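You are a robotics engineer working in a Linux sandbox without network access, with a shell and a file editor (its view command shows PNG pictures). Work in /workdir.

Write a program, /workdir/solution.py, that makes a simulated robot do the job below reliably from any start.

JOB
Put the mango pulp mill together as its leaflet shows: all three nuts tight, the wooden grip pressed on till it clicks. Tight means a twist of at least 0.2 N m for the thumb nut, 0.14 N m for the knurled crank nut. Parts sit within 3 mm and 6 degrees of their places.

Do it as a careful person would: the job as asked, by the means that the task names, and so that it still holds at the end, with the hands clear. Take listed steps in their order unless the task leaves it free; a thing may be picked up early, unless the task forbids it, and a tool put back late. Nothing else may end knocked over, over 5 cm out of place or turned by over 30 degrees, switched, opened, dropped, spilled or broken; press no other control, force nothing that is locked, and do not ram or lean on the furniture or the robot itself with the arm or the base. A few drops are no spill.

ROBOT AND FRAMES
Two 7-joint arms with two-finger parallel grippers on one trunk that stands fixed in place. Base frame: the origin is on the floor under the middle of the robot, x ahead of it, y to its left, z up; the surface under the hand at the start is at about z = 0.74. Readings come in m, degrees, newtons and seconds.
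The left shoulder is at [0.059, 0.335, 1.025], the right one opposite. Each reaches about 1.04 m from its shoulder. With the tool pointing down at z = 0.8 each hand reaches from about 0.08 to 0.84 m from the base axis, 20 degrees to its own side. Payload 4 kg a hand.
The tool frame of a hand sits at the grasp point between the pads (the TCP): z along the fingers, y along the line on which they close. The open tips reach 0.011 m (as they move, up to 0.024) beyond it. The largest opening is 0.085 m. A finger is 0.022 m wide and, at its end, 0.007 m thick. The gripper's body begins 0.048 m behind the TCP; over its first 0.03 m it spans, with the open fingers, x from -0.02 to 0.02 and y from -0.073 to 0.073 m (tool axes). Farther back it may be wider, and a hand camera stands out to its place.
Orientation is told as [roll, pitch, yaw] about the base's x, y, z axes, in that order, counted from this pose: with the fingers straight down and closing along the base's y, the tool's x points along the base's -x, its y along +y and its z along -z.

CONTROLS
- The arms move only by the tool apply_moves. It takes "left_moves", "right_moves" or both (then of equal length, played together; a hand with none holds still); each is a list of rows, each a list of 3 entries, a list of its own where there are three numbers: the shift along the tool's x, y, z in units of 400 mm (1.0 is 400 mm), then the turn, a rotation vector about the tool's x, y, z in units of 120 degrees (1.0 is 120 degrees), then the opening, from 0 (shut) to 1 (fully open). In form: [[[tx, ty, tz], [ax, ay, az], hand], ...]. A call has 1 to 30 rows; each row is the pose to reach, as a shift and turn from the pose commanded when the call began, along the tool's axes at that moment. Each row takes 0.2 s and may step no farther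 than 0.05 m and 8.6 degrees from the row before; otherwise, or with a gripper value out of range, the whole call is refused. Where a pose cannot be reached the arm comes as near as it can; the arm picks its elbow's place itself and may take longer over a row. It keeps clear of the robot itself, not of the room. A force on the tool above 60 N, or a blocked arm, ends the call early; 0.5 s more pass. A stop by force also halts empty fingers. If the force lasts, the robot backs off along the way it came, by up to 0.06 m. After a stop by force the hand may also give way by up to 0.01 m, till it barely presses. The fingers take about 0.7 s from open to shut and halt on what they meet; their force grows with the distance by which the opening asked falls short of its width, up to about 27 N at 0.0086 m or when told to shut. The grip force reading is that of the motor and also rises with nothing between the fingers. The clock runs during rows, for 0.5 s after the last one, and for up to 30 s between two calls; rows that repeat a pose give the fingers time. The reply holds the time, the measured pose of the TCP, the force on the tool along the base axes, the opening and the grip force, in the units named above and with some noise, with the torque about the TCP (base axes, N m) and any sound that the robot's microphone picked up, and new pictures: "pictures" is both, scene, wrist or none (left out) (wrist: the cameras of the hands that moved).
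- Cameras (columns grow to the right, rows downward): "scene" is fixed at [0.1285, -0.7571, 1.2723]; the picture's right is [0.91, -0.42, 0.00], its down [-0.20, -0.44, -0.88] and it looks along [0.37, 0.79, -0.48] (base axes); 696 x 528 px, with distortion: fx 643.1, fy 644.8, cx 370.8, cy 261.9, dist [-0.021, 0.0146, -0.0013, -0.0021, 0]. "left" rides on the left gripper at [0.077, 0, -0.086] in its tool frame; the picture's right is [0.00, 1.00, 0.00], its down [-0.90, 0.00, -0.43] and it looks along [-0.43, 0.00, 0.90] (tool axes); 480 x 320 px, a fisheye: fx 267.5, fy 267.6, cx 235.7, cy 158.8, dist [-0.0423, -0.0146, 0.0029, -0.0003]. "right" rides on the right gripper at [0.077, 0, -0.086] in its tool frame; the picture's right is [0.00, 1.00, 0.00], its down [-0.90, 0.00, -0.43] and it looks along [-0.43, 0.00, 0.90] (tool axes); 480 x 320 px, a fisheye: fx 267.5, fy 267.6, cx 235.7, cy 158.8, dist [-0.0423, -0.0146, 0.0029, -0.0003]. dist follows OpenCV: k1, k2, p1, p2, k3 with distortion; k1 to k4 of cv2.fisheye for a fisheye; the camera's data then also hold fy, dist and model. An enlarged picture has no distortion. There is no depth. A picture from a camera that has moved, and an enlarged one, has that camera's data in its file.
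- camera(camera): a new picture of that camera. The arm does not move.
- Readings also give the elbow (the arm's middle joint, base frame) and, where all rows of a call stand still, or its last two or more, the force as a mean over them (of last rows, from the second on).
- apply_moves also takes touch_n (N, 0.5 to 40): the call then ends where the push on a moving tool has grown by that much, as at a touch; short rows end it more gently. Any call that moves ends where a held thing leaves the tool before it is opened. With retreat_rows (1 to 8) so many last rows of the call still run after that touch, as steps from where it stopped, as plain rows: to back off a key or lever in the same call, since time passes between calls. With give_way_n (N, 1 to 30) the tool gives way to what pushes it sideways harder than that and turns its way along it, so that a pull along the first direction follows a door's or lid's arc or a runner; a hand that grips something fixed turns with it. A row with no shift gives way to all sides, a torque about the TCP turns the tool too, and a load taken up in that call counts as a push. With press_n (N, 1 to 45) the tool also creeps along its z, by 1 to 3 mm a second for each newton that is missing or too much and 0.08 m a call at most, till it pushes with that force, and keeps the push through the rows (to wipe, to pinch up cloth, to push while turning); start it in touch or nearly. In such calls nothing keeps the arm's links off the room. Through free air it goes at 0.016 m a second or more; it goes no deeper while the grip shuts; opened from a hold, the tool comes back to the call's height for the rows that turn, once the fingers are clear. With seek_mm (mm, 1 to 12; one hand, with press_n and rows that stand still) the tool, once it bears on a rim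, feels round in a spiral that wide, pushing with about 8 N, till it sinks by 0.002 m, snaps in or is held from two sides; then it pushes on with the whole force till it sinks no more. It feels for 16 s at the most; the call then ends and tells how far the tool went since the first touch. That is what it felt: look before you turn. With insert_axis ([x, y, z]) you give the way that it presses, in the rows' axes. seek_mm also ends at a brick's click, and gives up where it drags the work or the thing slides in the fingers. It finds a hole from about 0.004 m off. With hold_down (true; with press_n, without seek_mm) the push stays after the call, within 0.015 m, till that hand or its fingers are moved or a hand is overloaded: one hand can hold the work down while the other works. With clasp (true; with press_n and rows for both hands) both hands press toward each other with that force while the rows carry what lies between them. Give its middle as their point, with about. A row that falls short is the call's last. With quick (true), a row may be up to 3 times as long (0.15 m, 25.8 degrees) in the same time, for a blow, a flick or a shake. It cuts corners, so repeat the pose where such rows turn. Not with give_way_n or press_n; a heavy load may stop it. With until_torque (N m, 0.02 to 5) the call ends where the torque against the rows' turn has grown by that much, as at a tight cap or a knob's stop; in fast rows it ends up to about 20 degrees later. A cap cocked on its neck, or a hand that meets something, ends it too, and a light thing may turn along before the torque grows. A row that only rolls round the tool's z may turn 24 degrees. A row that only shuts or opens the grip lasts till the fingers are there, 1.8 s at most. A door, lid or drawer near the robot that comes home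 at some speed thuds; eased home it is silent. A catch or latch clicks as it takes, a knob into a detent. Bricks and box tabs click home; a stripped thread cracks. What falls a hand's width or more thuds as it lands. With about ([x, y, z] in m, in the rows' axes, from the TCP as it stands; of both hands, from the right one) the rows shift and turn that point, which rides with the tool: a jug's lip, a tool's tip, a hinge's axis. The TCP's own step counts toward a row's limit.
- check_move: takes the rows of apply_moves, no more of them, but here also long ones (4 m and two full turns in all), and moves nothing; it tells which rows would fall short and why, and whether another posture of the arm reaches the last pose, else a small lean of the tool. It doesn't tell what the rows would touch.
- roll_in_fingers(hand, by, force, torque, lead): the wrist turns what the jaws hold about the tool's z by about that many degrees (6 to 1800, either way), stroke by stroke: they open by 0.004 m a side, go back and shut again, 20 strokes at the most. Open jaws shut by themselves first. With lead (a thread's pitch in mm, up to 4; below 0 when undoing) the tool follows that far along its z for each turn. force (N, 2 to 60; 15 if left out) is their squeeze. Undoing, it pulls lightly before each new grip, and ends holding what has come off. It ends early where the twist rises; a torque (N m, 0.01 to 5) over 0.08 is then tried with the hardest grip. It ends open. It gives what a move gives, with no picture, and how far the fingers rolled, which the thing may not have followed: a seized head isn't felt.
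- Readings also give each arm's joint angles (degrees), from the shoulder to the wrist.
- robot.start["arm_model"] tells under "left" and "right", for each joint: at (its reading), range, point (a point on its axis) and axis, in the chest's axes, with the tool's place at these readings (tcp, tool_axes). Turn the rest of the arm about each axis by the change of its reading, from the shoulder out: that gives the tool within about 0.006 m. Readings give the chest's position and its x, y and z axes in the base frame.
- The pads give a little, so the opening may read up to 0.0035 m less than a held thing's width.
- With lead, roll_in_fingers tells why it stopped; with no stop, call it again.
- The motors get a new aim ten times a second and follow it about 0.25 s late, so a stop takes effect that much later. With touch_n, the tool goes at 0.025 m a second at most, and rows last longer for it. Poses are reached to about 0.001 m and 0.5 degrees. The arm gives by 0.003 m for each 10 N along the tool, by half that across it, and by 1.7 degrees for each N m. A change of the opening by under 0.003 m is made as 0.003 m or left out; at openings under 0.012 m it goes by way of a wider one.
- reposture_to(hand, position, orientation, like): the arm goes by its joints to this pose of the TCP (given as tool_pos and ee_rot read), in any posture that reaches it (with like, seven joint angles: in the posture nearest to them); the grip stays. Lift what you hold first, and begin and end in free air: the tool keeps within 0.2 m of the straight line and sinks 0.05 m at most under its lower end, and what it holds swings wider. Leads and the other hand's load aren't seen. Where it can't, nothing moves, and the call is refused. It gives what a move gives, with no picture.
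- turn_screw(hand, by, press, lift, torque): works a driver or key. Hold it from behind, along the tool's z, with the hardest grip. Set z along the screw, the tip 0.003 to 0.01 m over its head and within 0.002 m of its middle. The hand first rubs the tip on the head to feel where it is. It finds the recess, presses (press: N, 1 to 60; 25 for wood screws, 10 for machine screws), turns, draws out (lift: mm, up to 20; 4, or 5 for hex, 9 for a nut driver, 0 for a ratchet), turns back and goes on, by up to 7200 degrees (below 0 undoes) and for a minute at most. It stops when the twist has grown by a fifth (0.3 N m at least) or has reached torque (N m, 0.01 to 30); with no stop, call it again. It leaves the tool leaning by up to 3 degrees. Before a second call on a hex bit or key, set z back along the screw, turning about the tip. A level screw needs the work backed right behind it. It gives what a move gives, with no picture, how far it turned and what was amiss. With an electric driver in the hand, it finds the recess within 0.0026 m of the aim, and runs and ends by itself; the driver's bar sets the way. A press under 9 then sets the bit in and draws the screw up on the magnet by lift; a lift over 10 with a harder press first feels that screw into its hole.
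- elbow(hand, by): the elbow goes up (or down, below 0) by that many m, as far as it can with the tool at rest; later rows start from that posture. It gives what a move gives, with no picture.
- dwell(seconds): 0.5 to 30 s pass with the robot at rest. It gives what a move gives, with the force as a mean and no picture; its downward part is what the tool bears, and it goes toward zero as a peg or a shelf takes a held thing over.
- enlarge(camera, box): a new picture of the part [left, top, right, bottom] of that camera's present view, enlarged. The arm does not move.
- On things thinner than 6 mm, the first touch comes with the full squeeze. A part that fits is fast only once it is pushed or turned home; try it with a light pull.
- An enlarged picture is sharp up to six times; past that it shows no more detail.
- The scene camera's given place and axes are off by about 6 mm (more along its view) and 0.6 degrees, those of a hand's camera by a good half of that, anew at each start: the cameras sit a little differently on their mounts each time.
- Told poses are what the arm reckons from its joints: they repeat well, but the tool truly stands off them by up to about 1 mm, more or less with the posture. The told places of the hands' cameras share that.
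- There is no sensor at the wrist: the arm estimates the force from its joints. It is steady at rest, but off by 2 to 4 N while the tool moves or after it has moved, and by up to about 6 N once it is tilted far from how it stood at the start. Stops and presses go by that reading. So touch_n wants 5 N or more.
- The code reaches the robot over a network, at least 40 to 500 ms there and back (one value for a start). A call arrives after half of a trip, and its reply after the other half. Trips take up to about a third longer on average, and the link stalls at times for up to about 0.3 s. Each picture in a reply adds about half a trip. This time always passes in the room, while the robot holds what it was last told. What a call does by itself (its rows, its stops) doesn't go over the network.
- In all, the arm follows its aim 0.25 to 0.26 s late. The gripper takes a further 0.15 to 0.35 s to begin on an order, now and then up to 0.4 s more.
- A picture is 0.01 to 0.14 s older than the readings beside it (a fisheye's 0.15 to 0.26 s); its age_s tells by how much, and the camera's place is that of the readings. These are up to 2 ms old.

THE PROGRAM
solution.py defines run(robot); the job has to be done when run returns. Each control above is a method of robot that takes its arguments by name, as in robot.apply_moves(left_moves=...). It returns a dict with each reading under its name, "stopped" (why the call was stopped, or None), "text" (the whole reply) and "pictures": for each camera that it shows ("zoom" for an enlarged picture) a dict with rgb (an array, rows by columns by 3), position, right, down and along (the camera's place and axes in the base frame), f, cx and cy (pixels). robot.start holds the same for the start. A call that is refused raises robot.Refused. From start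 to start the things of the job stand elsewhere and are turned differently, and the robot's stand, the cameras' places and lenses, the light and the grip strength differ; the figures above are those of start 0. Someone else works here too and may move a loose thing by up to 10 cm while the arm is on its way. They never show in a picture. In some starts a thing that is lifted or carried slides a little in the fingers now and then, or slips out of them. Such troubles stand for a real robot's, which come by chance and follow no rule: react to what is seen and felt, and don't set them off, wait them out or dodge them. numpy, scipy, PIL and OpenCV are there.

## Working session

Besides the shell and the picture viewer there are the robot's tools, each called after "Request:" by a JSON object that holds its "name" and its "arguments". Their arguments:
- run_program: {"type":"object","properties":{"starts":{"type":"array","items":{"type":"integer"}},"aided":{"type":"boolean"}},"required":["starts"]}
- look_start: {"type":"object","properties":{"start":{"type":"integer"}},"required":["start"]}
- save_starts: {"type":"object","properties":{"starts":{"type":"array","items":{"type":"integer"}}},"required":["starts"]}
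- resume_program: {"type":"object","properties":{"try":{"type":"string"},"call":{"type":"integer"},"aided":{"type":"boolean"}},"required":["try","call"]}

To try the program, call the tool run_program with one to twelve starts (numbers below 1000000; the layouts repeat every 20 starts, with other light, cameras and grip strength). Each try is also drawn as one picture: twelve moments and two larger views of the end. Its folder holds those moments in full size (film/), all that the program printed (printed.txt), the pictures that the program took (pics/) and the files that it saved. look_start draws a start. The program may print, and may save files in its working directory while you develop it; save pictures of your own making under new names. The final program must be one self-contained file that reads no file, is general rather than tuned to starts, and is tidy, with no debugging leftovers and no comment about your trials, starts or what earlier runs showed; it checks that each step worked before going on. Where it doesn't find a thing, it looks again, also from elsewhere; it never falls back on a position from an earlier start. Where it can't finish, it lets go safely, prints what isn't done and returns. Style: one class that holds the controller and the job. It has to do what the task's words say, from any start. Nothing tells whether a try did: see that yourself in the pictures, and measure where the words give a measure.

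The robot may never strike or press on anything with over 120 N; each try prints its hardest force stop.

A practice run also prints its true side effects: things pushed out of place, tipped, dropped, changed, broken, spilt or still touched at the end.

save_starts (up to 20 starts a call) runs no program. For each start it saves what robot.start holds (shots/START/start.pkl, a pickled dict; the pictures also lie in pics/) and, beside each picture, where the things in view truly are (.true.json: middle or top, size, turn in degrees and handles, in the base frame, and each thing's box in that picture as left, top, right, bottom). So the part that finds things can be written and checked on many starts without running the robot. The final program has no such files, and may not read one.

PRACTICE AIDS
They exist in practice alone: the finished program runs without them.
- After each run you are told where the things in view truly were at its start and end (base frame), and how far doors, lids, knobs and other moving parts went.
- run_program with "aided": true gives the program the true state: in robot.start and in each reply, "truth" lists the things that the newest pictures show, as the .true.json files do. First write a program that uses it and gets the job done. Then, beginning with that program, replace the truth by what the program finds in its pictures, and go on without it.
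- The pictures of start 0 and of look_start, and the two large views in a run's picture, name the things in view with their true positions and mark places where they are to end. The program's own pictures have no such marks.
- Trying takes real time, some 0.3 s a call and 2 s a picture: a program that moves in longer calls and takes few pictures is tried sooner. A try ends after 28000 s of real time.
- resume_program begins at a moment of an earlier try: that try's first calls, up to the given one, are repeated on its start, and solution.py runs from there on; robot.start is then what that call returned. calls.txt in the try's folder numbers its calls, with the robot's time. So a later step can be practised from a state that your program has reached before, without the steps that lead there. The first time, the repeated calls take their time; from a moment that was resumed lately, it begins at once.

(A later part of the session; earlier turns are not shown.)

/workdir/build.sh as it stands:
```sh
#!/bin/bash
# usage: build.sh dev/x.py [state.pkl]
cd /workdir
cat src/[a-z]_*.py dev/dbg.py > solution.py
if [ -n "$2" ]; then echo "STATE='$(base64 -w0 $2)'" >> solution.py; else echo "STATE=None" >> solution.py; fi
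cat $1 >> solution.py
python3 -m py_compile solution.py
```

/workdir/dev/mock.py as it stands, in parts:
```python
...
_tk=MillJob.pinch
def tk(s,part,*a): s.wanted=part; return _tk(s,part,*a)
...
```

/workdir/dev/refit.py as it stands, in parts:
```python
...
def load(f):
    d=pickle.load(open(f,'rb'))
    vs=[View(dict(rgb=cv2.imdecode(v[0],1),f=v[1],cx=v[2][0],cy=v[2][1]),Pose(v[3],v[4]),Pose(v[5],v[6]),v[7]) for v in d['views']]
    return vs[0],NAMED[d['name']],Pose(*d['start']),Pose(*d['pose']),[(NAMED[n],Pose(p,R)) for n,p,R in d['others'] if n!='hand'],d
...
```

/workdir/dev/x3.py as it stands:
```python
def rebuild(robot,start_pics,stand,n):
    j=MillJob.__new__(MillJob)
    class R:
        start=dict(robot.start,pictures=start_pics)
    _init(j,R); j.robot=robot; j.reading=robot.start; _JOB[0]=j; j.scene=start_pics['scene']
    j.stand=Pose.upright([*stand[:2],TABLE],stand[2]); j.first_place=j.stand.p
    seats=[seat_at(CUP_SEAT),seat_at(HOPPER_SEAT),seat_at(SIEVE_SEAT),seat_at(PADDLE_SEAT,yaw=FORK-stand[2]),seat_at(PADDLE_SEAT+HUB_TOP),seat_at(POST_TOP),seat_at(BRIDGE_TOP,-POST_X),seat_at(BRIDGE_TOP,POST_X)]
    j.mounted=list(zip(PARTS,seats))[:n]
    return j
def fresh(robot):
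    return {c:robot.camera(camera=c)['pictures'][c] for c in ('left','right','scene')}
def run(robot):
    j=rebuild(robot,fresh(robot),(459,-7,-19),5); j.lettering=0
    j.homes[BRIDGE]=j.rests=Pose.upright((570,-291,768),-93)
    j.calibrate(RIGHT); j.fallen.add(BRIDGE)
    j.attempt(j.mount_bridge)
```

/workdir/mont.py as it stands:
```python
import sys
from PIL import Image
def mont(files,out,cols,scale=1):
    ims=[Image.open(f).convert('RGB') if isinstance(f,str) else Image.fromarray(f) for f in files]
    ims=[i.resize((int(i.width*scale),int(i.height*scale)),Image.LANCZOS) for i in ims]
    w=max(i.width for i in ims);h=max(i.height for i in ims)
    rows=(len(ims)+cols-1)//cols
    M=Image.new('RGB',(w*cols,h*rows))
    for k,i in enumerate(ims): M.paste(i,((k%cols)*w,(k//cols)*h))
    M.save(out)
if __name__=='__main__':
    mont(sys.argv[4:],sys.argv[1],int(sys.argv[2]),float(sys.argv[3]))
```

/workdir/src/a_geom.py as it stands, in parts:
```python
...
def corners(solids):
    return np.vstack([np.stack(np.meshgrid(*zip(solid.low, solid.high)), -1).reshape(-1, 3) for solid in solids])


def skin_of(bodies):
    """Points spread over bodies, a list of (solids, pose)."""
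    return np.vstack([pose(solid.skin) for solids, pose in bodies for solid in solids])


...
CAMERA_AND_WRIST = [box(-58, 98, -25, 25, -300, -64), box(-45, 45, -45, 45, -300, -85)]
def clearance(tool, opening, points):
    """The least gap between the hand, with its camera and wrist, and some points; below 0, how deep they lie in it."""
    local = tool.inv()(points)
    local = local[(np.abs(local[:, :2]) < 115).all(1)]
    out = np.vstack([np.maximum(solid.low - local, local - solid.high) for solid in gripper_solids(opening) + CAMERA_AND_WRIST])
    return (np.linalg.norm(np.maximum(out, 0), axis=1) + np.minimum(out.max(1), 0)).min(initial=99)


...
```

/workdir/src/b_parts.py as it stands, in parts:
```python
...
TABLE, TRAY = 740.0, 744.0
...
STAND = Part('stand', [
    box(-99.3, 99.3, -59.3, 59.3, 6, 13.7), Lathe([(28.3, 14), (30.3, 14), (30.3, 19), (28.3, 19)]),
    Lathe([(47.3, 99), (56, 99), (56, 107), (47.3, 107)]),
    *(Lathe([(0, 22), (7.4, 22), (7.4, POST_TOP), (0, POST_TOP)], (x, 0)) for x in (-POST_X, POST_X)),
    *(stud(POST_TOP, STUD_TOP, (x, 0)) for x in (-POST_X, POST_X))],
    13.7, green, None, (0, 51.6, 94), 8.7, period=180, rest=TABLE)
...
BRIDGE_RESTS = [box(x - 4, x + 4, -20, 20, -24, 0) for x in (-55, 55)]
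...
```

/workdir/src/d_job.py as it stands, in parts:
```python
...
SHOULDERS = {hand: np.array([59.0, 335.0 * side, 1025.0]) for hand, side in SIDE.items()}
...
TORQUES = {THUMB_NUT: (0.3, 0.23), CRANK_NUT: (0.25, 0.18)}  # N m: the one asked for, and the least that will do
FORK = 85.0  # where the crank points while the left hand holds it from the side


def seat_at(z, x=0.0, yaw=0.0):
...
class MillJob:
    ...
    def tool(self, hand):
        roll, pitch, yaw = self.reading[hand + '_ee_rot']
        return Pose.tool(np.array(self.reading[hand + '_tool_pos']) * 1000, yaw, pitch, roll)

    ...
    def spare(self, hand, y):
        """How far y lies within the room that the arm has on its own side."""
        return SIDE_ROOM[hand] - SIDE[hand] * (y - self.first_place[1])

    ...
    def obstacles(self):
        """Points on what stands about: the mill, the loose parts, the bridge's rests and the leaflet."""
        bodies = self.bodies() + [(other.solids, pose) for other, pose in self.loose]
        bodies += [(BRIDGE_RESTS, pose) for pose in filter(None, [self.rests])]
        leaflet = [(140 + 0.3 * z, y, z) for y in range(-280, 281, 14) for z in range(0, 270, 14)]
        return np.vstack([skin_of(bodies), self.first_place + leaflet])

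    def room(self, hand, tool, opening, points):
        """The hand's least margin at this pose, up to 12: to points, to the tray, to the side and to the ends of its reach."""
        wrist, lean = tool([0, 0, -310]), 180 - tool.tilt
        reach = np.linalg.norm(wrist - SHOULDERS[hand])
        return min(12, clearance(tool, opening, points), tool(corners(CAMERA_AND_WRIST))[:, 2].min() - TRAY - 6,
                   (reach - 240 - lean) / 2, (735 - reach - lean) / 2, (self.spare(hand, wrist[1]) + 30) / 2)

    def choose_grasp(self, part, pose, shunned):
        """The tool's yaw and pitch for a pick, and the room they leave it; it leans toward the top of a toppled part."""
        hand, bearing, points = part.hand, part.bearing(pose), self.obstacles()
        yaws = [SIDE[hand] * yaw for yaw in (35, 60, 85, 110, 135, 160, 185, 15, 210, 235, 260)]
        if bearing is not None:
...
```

```bash
cd /workdir; python3 - <<'E'
import json,numpy as np
for n in range(20):
    T={}
    for c in('scene','left','right'):
        for t in json.load(open(f'/workdir/shots/{n}/pics/000_{c}.true.json'))['things']: T[t['name']]=t
    if n==0: print(list(T))
    s=np.array(T['pulp mill stand']['centre'])*1e3
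    for k,t in T.items():
        if 'leaf' in k or 'card' in k or 'sheet' in k: print(n,k,np.round(np.array(t['centre'])*1e3-[s[0],s[1],740]),t.get('size'),t['yaw'],t['tilt'])
E
python3 mont.py v/a.png 3 0.7 shots/8/pics/000_scene.png shots/10/pics/000_scene.png shots/11/pics/000_scene.png shots/18/pics/000_scene.png shots/19/pics/000_scene.png shots/6/pics/000_scene.png
```

```text
['pulp mill stand', 'pulp cup', 'mill hopper', 'sieve disc', 'mill paddle', 'shaft sleeve', 'mill bridge', 'mill crank', 'thumb nut', 'knurled crank nut', 'crank grip', 'mill bowl tray', 'mill crank tray', 'pulp mill leaflet']
0 pulp mill leaflet [285. -39. 133.] [0.42, 0.193, 0.265] -83.0 0
1 pulp mill leaflet [260.  56. 133.] [0.42, 0.193, 0.265] -88.0 0
2 pulp mill leaflet [272. -53. 133.] [0.42, 0.193, 0.265] -82.0 0
3 pulp mill leaflet [249. -31. 133.] [0.42, 0.193, 0.265] -79.0 0
4 pulp mill leaflet [281.  47. 133.] [0.42, 0.193, 0.265] -84.0 0
5 pulp mill leaflet [362.  55. 133.] [0.42, 0.193, 0.265] -96.0 0
8 pulp mill leaflet [389.  -4. 133.] [0.42, 0.193, 0.265] -96.0 0
10 pulp mill leaflet [320.  49. 133.] [0.42, 0.193, 0.265] -97.0 0
11 pulp mill leaflet [392.   8. 133.] [0.42, 0.193, 0.265] -96.0 0
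12 pulp mill leaflet [296.  11. 133.] [0.42, 0.193, 0.265] -77.0 0
13 pulp mill leaflet [266.  77. 133.] [0.42, 0.193, 0.265] -87.0 0
15 pulp mill leaflet [294.   4. 133.] [0.42, 0.193, 0.265] -104.0 0
16 pulp mill leaflet [306. -78. 133.] [0.42, 0.193, 0.265] -93.0 0
17 pulp mill leaflet [256. -19. 133.] [0.42, 0.193, 0.265] -91.0 0
18 pulp mill leaflet [336. -25. 133.] [0.42, 0.193, 0.265] -90.0 0
19 pulp mill leaflet [355. -30. 133.] [0.42, 0.193, 0.265] -94.0 0
```

View /workdir/v/a.png

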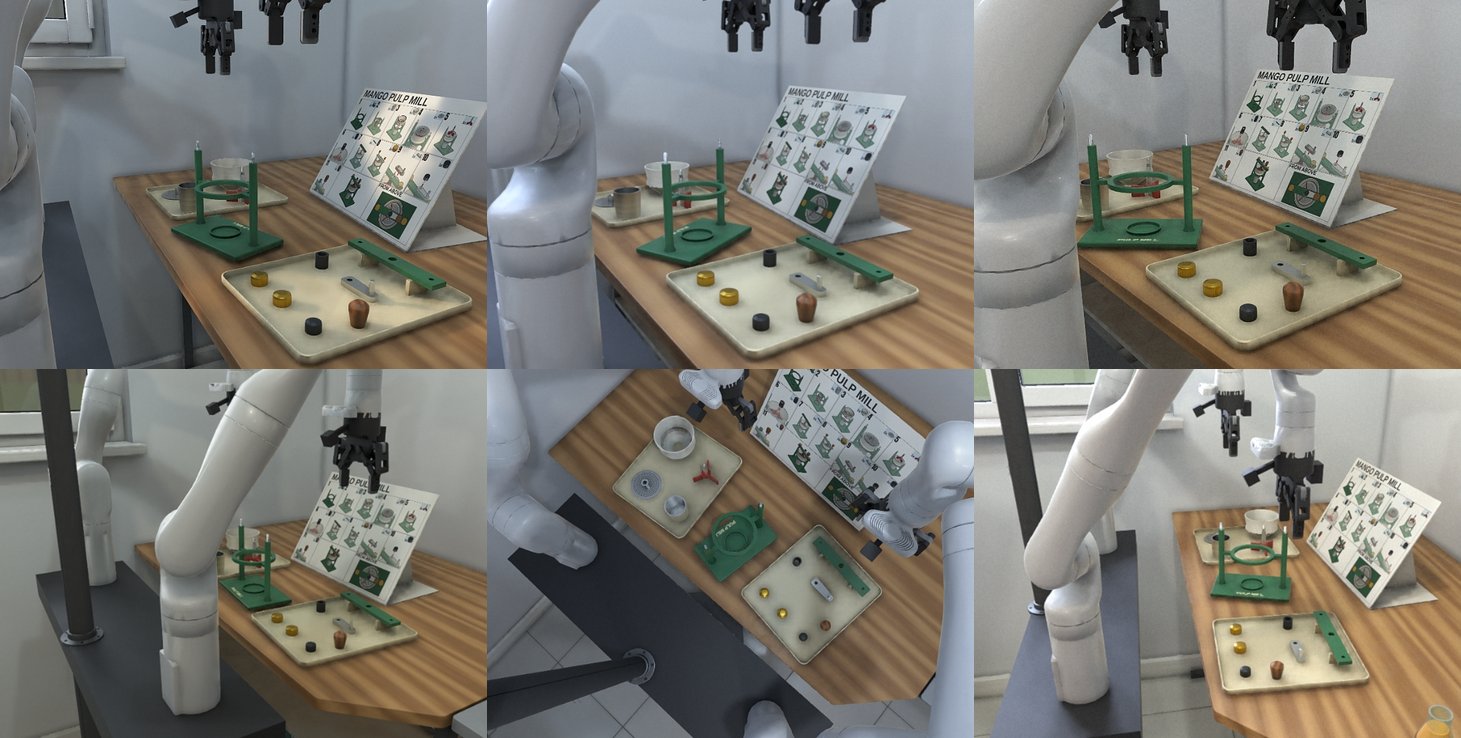

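```bash
cd /workdir; python3 - <<'E'
p='src/d_job.py'; s=open(p).read()
s=s.replace('''        """Points on what stands about: the mill, the loose parts, the bridge's rests and the leaflet."""
        bodies = self.bodies() + [(other.solids, pose) for other, pose in self.loose]
        bodies += [(BRIDGE_RESTS, pose) for pose in filter(None, [self.rests])]
        leaflet = [(140 + 0.3 * z, y, z) for y in range(-280, 281, 14) for z in range(0, 270, 14)]
        return np.vstack([skin_of(bodies), self.first_place + leaflet])
''','''        """Points on what stands about: the mill, the loose parts and the bridge's rests."""
        rests = [(BRIDGE_RESTS, pose) for pose in filter(None, [self.rests])]
        return skin_of(self.bodies() + [(other.solids, pose) for other, pose in self.loose] + rests)
''')
s=s.replace('''        """The hand's least margin at this pose, up to 12: to points, to the tray, to the side and to the ends of its reach."""
        wrist, lean = tool([0, 0, -310]), 180 - tool.tilt
        reach = np.linalg.norm(wrist - SHOULDERS[hand])
        return min(12, clearance(tool, opening, points), tool(corners(CAMERA_AND_WRIST))[:, 2].min() - TRAY - 6,
                   (reach - 240 - lean) / 2, (735 - reach - lean) / 2, (self.spare(hand, wrist[1]) + 30) / 2)
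''','''        """The hand's least margin at this pose, up to 12: to points, to the tray, to the side and to the ends of its reach.

        The leaflet counts too, but as its place is only a cautious guess it never rules a pose out.
        """
        wrist, lean = tool([0, 0, -310]), 180 - tool.tilt
        reach, leaflet = np.linalg.norm(wrist - SHOULDERS[hand]), clearance(tool, opening, self.first_place + LEAFLET)
        return min(12, clearance(tool, opening, points), tool(corners(CAMERA_AND_WRIST))[:, 2].min() - TRAY - 6,
                   (reach - 240 - lean) / 2, (735 - reach - lean) / 2, (self.spare(hand, wrist[1]) + 30) / 2,
                   max(leaflet, leaflet / 20))
''')
s=s.replace('''FORK = 85.0  # where the crank points while the left hand holds it from the side
''','''FORK = 85.0  # where the crank points while the left hand holds it from the side
LEAFLET = np.array([(140 + 0.3 * z, y, z) for y in range(-280, 281, 14) for z in range(0, 270, 14)])  # behind the stand
''')
open(p,'w').write(s)
E
python3 dev/rooms.py; ./build.sh dev/empty.py; time python3 dev/mock.py 7 | tail; grep '!!!' /tmp/mock/log.txt | head; time python3 dev/mock.py 8 | tail; grep '!!!' /tmp/mock/log.txt | head
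```

```text
0 | cup 12 | hopper 12 | sieve 12 | paddle 12 | sleeve 12 | (12) | bridge 12 | thumb  12 | thumb  12 | crank 12 | crank  12 | grip 12
1 | cup 12 | hopper 12 | sieve 12 | paddle 12 | sleeve 12 | (12) | bridge 12 | thumb  12 | thumb  12 | crank 12 | crank  12/4 | grip 12
2 | cup 12 | hopper 12 | sieve 12 | paddle 12 | sleeve 12 | (12) | bridge 12 | thumb  12 | thumb  12 | crank 12 | crank  12 | grip 12
3 | cup 12 | hopper 12 | sieve 12 | paddle 12 | sleeve 12 | (12) | bridge 12 | thumb  12 | thumb  12 | crank 12 | crank  12 | grip 12
4 | cup 12 | hopper 12 | sieve 12 | paddle 12 | sleeve 12 | (12) | bridge 12 | thumb  12 | thumb  12 | crank 12 | crank  12 | grip 12
5 | cup 12 | hopper 12 | sieve 12 | paddle 11 | sleeve 12 | (-1) | bridge -1 | thumb  12 | thumb  12 | crank 12 | crank  12 | grip 12
6 | cup 12 | hopper 12 | sieve 12 | paddle 12 | sleeve 12 | (-0) | bridge -0 | thumb  12 | thumb  12 | crank 12 | crank  12 | grip 12
7 | cup 12 | hopper 12 | sieve 12 | paddle 12 | sleeve 12 | (12) | bridge 12 | thumb  12 | thumb  12 | crank 12 | crank  12 | grip 12
8 | cup 12 | hopper 12 | sieve 12 | paddle 12/-12 | sleeve 12/-4 | (-1) | bridge -1 | thumb  12 | thumb  12 | crank -0 | crank  12 | grip 12
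9 | cup 12 | hopper 12 | sieve 12 | paddle 12 | sleeve 12 | (11) | bridge 11 | thumb  12 | thumb  12 | crank 12 | crank  12 | grip 12
10 | cup 12 | hopper 12 | sieve 12 | paddle 12 | sleeve 12 | (-1) | bridge -1 | thumb  12 | thumb  12/4 | crank 12 | crank  12/-4 | grip 12
11 | cup 12 | hopper 12 | sieve 12 | paddle 5/-8 | sleeve 12 | (-1) | bridge -1 | thumb  12 | thumb  12 | crank 12 | crank  12 | grip 12
12 | cup 12 | hopper 12 | sieve 12 | paddle 12 | sleeve 12 | (12) | bridge 12 | thumb  12 | thumb  12 | crank 12 | crank  12 | grip 12
13 | cup 12 | hopper 12 | sieve 12 | paddle 12 | sleeve 12 | (12) | bridge 12 | thumb  10/-4 | thumb  12/-8 | crank 12 | crank  12/8 | grip 12
14 | cup 12 | hopper 12 | sieve 12 | paddle 12/-4 | sleeve 12 | (-1) | bridge -1 | thumb  12 | thumb  12 | crank 12 | crank  12 | grip 12
15 | cup 12 | hopper 12 | sieve 12 | paddle 12 | sleeve 12 | (12) | bridge 12 | thumb  12 | thumb  12 | crank 12 | crank  12 | grip 12
16 | cup 12 | hopper 12 | sieve 12 | paddle 12 | sleeve 12 | (-0) | bridge -0 | thumb  12 | thumb  12 | crank 12 | crank  12 | grip 12
17 | cup 12 | hopper 12 | sieve 12 | paddle 12 | sleeve 12 | (12) | bridge 12 | thumb  12 | thumb  12 | crank 12 | crank  12 | grip 12
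18 | cup 12 | hopper 12 | sieve 12 | paddle 12 | sleeve 12 | (-1) | bridge -1 | thumb  12 | thumb  12 | crank 12 | crank  12 | grip 12
19 | cup 12 | hopper 12 | sieve 10 | paddle 12 | sleeve 12 | (-1) | bridge -1 | thumb  12 | thumb  12 | crank 12 | crank  12/-8 | grip 12
!!! take AttributeError 'str' object has no attribute 'width'
!!! take AttributeError 'str' object has no attribute 'width'Traceback (most recent call last):
  File "/workdir/dev/mock.py", line 58, in <module>
    run(R())
    ~~~^^^^^
  File "<string>", line 1577, in run
  File "<string>", line 1568, in run
  File "<string>", line 1659, in g
  File "<string>", line 1550, in attempt
  File "<string>", line 1659, in g
  File "<string>", line 1350, in mount_cup
  File "<string>", line 1207, in put
  File "<string>", line 1659, in g
  File "<string>", line 1141, in take
  File "/workdir/dev/mock.py", line 43, in tk
    def tk(s,part,*a): s.wanted=part; return _tk(s,part,*a)
                                             ~~~^^^^^^^^^^^
  File "<string>", line 1109, in pinch
  File "<string>", line 849, in set_opening
  File "<string>", line 792, in play
  File "<string>", line 1590, in _c
  File "<string>", line 764, in call
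  File "/workdir/dev/mock.py", line 33, in apply_moves
    s.w[h]=w*85 if w>0 else getattr(j,'wanted',STAND).width; s.t+=1
                            ^^^^^^^^^^^^^^^^^^^^^^^^^^^^^^^
AttributeError: 'str' object has no attribute 'width'

real	0m6.545s
user	0m6.482s
sys	0m0.220s
Traceback (most recent call last):
  File "/workdir/dev/mock.py", line 58, in <module>
    run(R())
    ~~~^^^^^
  File "<string>", line 1577, in run
  File "<string>", line 1568, in run
  File "<string>", line 1659, in g
  File "<string>", line 1550, in attempt
  File "<string>", line 1659, in g
  File "<string>", line 1350, in mount_cup
  File "<string>", line 1207, in put
  File "<string>", line 1659, in g
  File "<string>", line 1141, in take
  File "/workdir/dev/mock.py", line 43, in tk
    def tk(s,part,*a): s.wanted=part; return _tk(s,part,*a)
                                             ~~~^^^^^^^^^^^
  File "<string>", line 1109, in pinch
  File "<string>", line 849, in set_opening
  File "<string>", line 792, in play
  File "<string>", line 1590, in _c
  File "<string>", line 764, in call
  File "/workdir/dev/mock.py", line 33, in apply_moves
    s.w[h]=w*85 if w>0 else getattr(j,'wanted',STAND).width; s.t+=1
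                            ^^^^^^^^^^^^^^^^^^^^^^^^^^^^^^^
AttributeError: 'str' object has no attribute 'width'

real	0m4.487s
user	0m4.466s
sys	0m0.201s
```

```bash
cd /workdir; python3 - <<'E'
p='dev/mock.py'; s=open(p).read()
s=s.replace("def tk(s,part,*a): s.wanted=part; return _tk(s,part,*a)","def tk(s,hand,grasp,width,way): s.wanted=type('W',(),dict(width=width)); return _tk(s,hand,grasp,width,way)")
open(p,'w').write(s)
E
(python3 dev/mock.py 8 | tail; grep '!!!' /tmp/mock/log.txt | head; tail -2 /tmp/mock/log.txt | cut -c1-200); ./build.sh dev/x3.py
```

```text
  FIT17 cup (420.0 68.0 754.0 | 0.0 0.0 108.0) d [0.0, 0.0, 0.0] sup 0.90 n 99
SEAT cup (0.0 0.0 14.0 | 0.0 0.0 0.0) stand (420.0 68.0 740.0 | 0.0 0.0 108.0) lett -0.25
Traceback (most recent call last):
  File "/workdir/dev/mock.py", line 58, in <module>
    run(R())
    ~~~^^^^^
  File "<string>", line 1577, in run
  File "<string>", line 1568, in run
  File "<string>", line 1666, in g
  File "<string>", line 1675, in _step
  File "<string>", line 1640, in save_state
_pickle.PicklingError: Can't pickle <class '__main__.W'>: it's not the same object as __main__.W
```

```bash
cd /workdir; python3 - <<'E'
p='dev/mock.py'; s=open(p).read()
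s=s.replace("s.wanted=type('W',(),dict(width=width));","s.wanted=width;").replace("getattr(j,'wanted',STAND).width","getattr(j,'wanted',STAND.width)")
open(p,'w').write(s)
E
./build.sh dev/empty.py; (time python3 dev/mock.py 8 | tail; grep '!!!' /tmp/mock/log.txt | head; tail -2 /tmp/mock/log.txt | cut -c1-200); ./build.sh dev/x3.py
```

```text
The mill is put together.
  #398 t2008 r apply  (405.0 -172.0 1055.4 | -0.0 7.5 -28.9) F [0, 0, 0] Mz 0 w 34.0 j67 0 141 el 200 -400 1300 
  #399 t2010 r apply  (400.0 -252.0 1070.0 | -0.0 10.0 -15.0) F [0, 0, 0] Mz 0 w 34.0 j67 0 155 el 200 -400 1300 
real	0m28.913s
user	0m28.293s
sys	0m0.693s
```

Request:
{"name": "resume_program", "arguments": {"try": "031_start66", "call": 152}}

```text
start 66: the program ran to its end; ended at 403 s after 33 calls; force stops 0; side effects: none; picture: runs/035_start66/film.png
truly, at the start (base frame, m): pulp mill stand middle [0.459, -0.007, 0.832], turned -19.0 degrees; pulp cup middle [0.412, 0.205, 0.773], turned -89.0 degrees; mill hopper middle [0.565, 0.332, 0.779], turned -89.0 degrees; sieve disc middle [0.42, 0.33, 0.752], turned -89.0 degrees; mill paddle middle [0.542, 0.2, 0.787], turned -89.0 degrees; shaft sleeve middle [0.5, -0.202, 0.755], turned -93.0 degrees; mill bridge middle [0.57, -0.291, 0.772], turned -93.0 degrees; mill crank middle [0.494, -0.301, 0.759], turned -93.0 degrees; thumb nut middle [0.38, -0.2, 0.753], turned -93.0 degrees; thumb nut middle [0.376, -0.27, 0.753], turned -93.0 degrees; knurled crank nut middle [0.371, -0.35, 0.752], turned -93.0 degrees; crank grip middle [0.43, -0.368, 0.761], turned -93.0 degrees; mill crank tray middle [0.47, -0.286, 0.754], turned -93.0 degrees; mill bowl tray middle [0.496, 0.276, 0.747], turned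 -89.0 degrees
truly, at the end (base frame, m): pulp mill stand middle [0.459, -0.007, 0.832], turned -19.0 degrees; pulp cup middle [0.458, -0.008, 0.783], turned -101.0 degrees; mill hopper middle [0.46, -0.008, 0.854], turned -99.0 degrees; sieve disc middle [0.46, -0.008, 0.858], turned -102.0 degrees; mill paddle middle [0.467, -0.013, 0.896], turned -35.0 degrees; shaft sleeve middle [0.459, -0.007, 0.892], turned -108.0 degrees; mill bridge middle [0.46, -0.007, 0.909], turned -19.0 degrees; mill crank middle [0.494, -0.301, 0.759], turned -93.0 degrees; thumb nut middle [0.38, -0.2, 0.753], turned -93.0 degrees; thumb nut middle [0.376, -0.27, 0.753], turned -93.0 degrees; knurled crank nut middle [0.371, -0.35, 0.752], turned -93.0 degrees; crank grip middle [0.43, -0.368, 0.761], turned -93.0 degrees; mill bowl tray middle [0.496, 0.276, 0.747], turned -89.0 degrees; mill crank tray middle [0.469, -0.286, 0.754], turned -93.0 degrees; pulp mill leaflet middle [0.802, 0.054, 0.873], turned -86.0 degrees
```

```bash
cd /workdir; cat src/[a-z]_*.py > solution.py; python3 -m py_compile solution.py; python3 -m pyflakes solution.py 2>/dev/null | head; awk 'length>130' solution.py | wc -l; grep -n "print(\|open(\|log(" solution.py; mkdir -p old/v36; cp src/[a-z]_*.py old/v36/; cp solution.py old/v36/solution_tidy.py
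```

```text
0
561:    change = np.log((image + 8) / (cv2.medianBlur(image.astype(np.uint8), 2 * int(window) + 1) + np.float32(8)))
693:    q = np.r_[shifts[np.tanh(2 * np.log(outside / inside)).mean(1).argmax()] @ mount.R, np.zeros(4)]
1543:                print(f'The {hand} hand could not be drawn back: {trouble}.')
1570:            print('The mill is put together.')
1572:            print(f'Stopped because {trouble}. Not done: {", ".join(name for name, _ in steps)}.')
```

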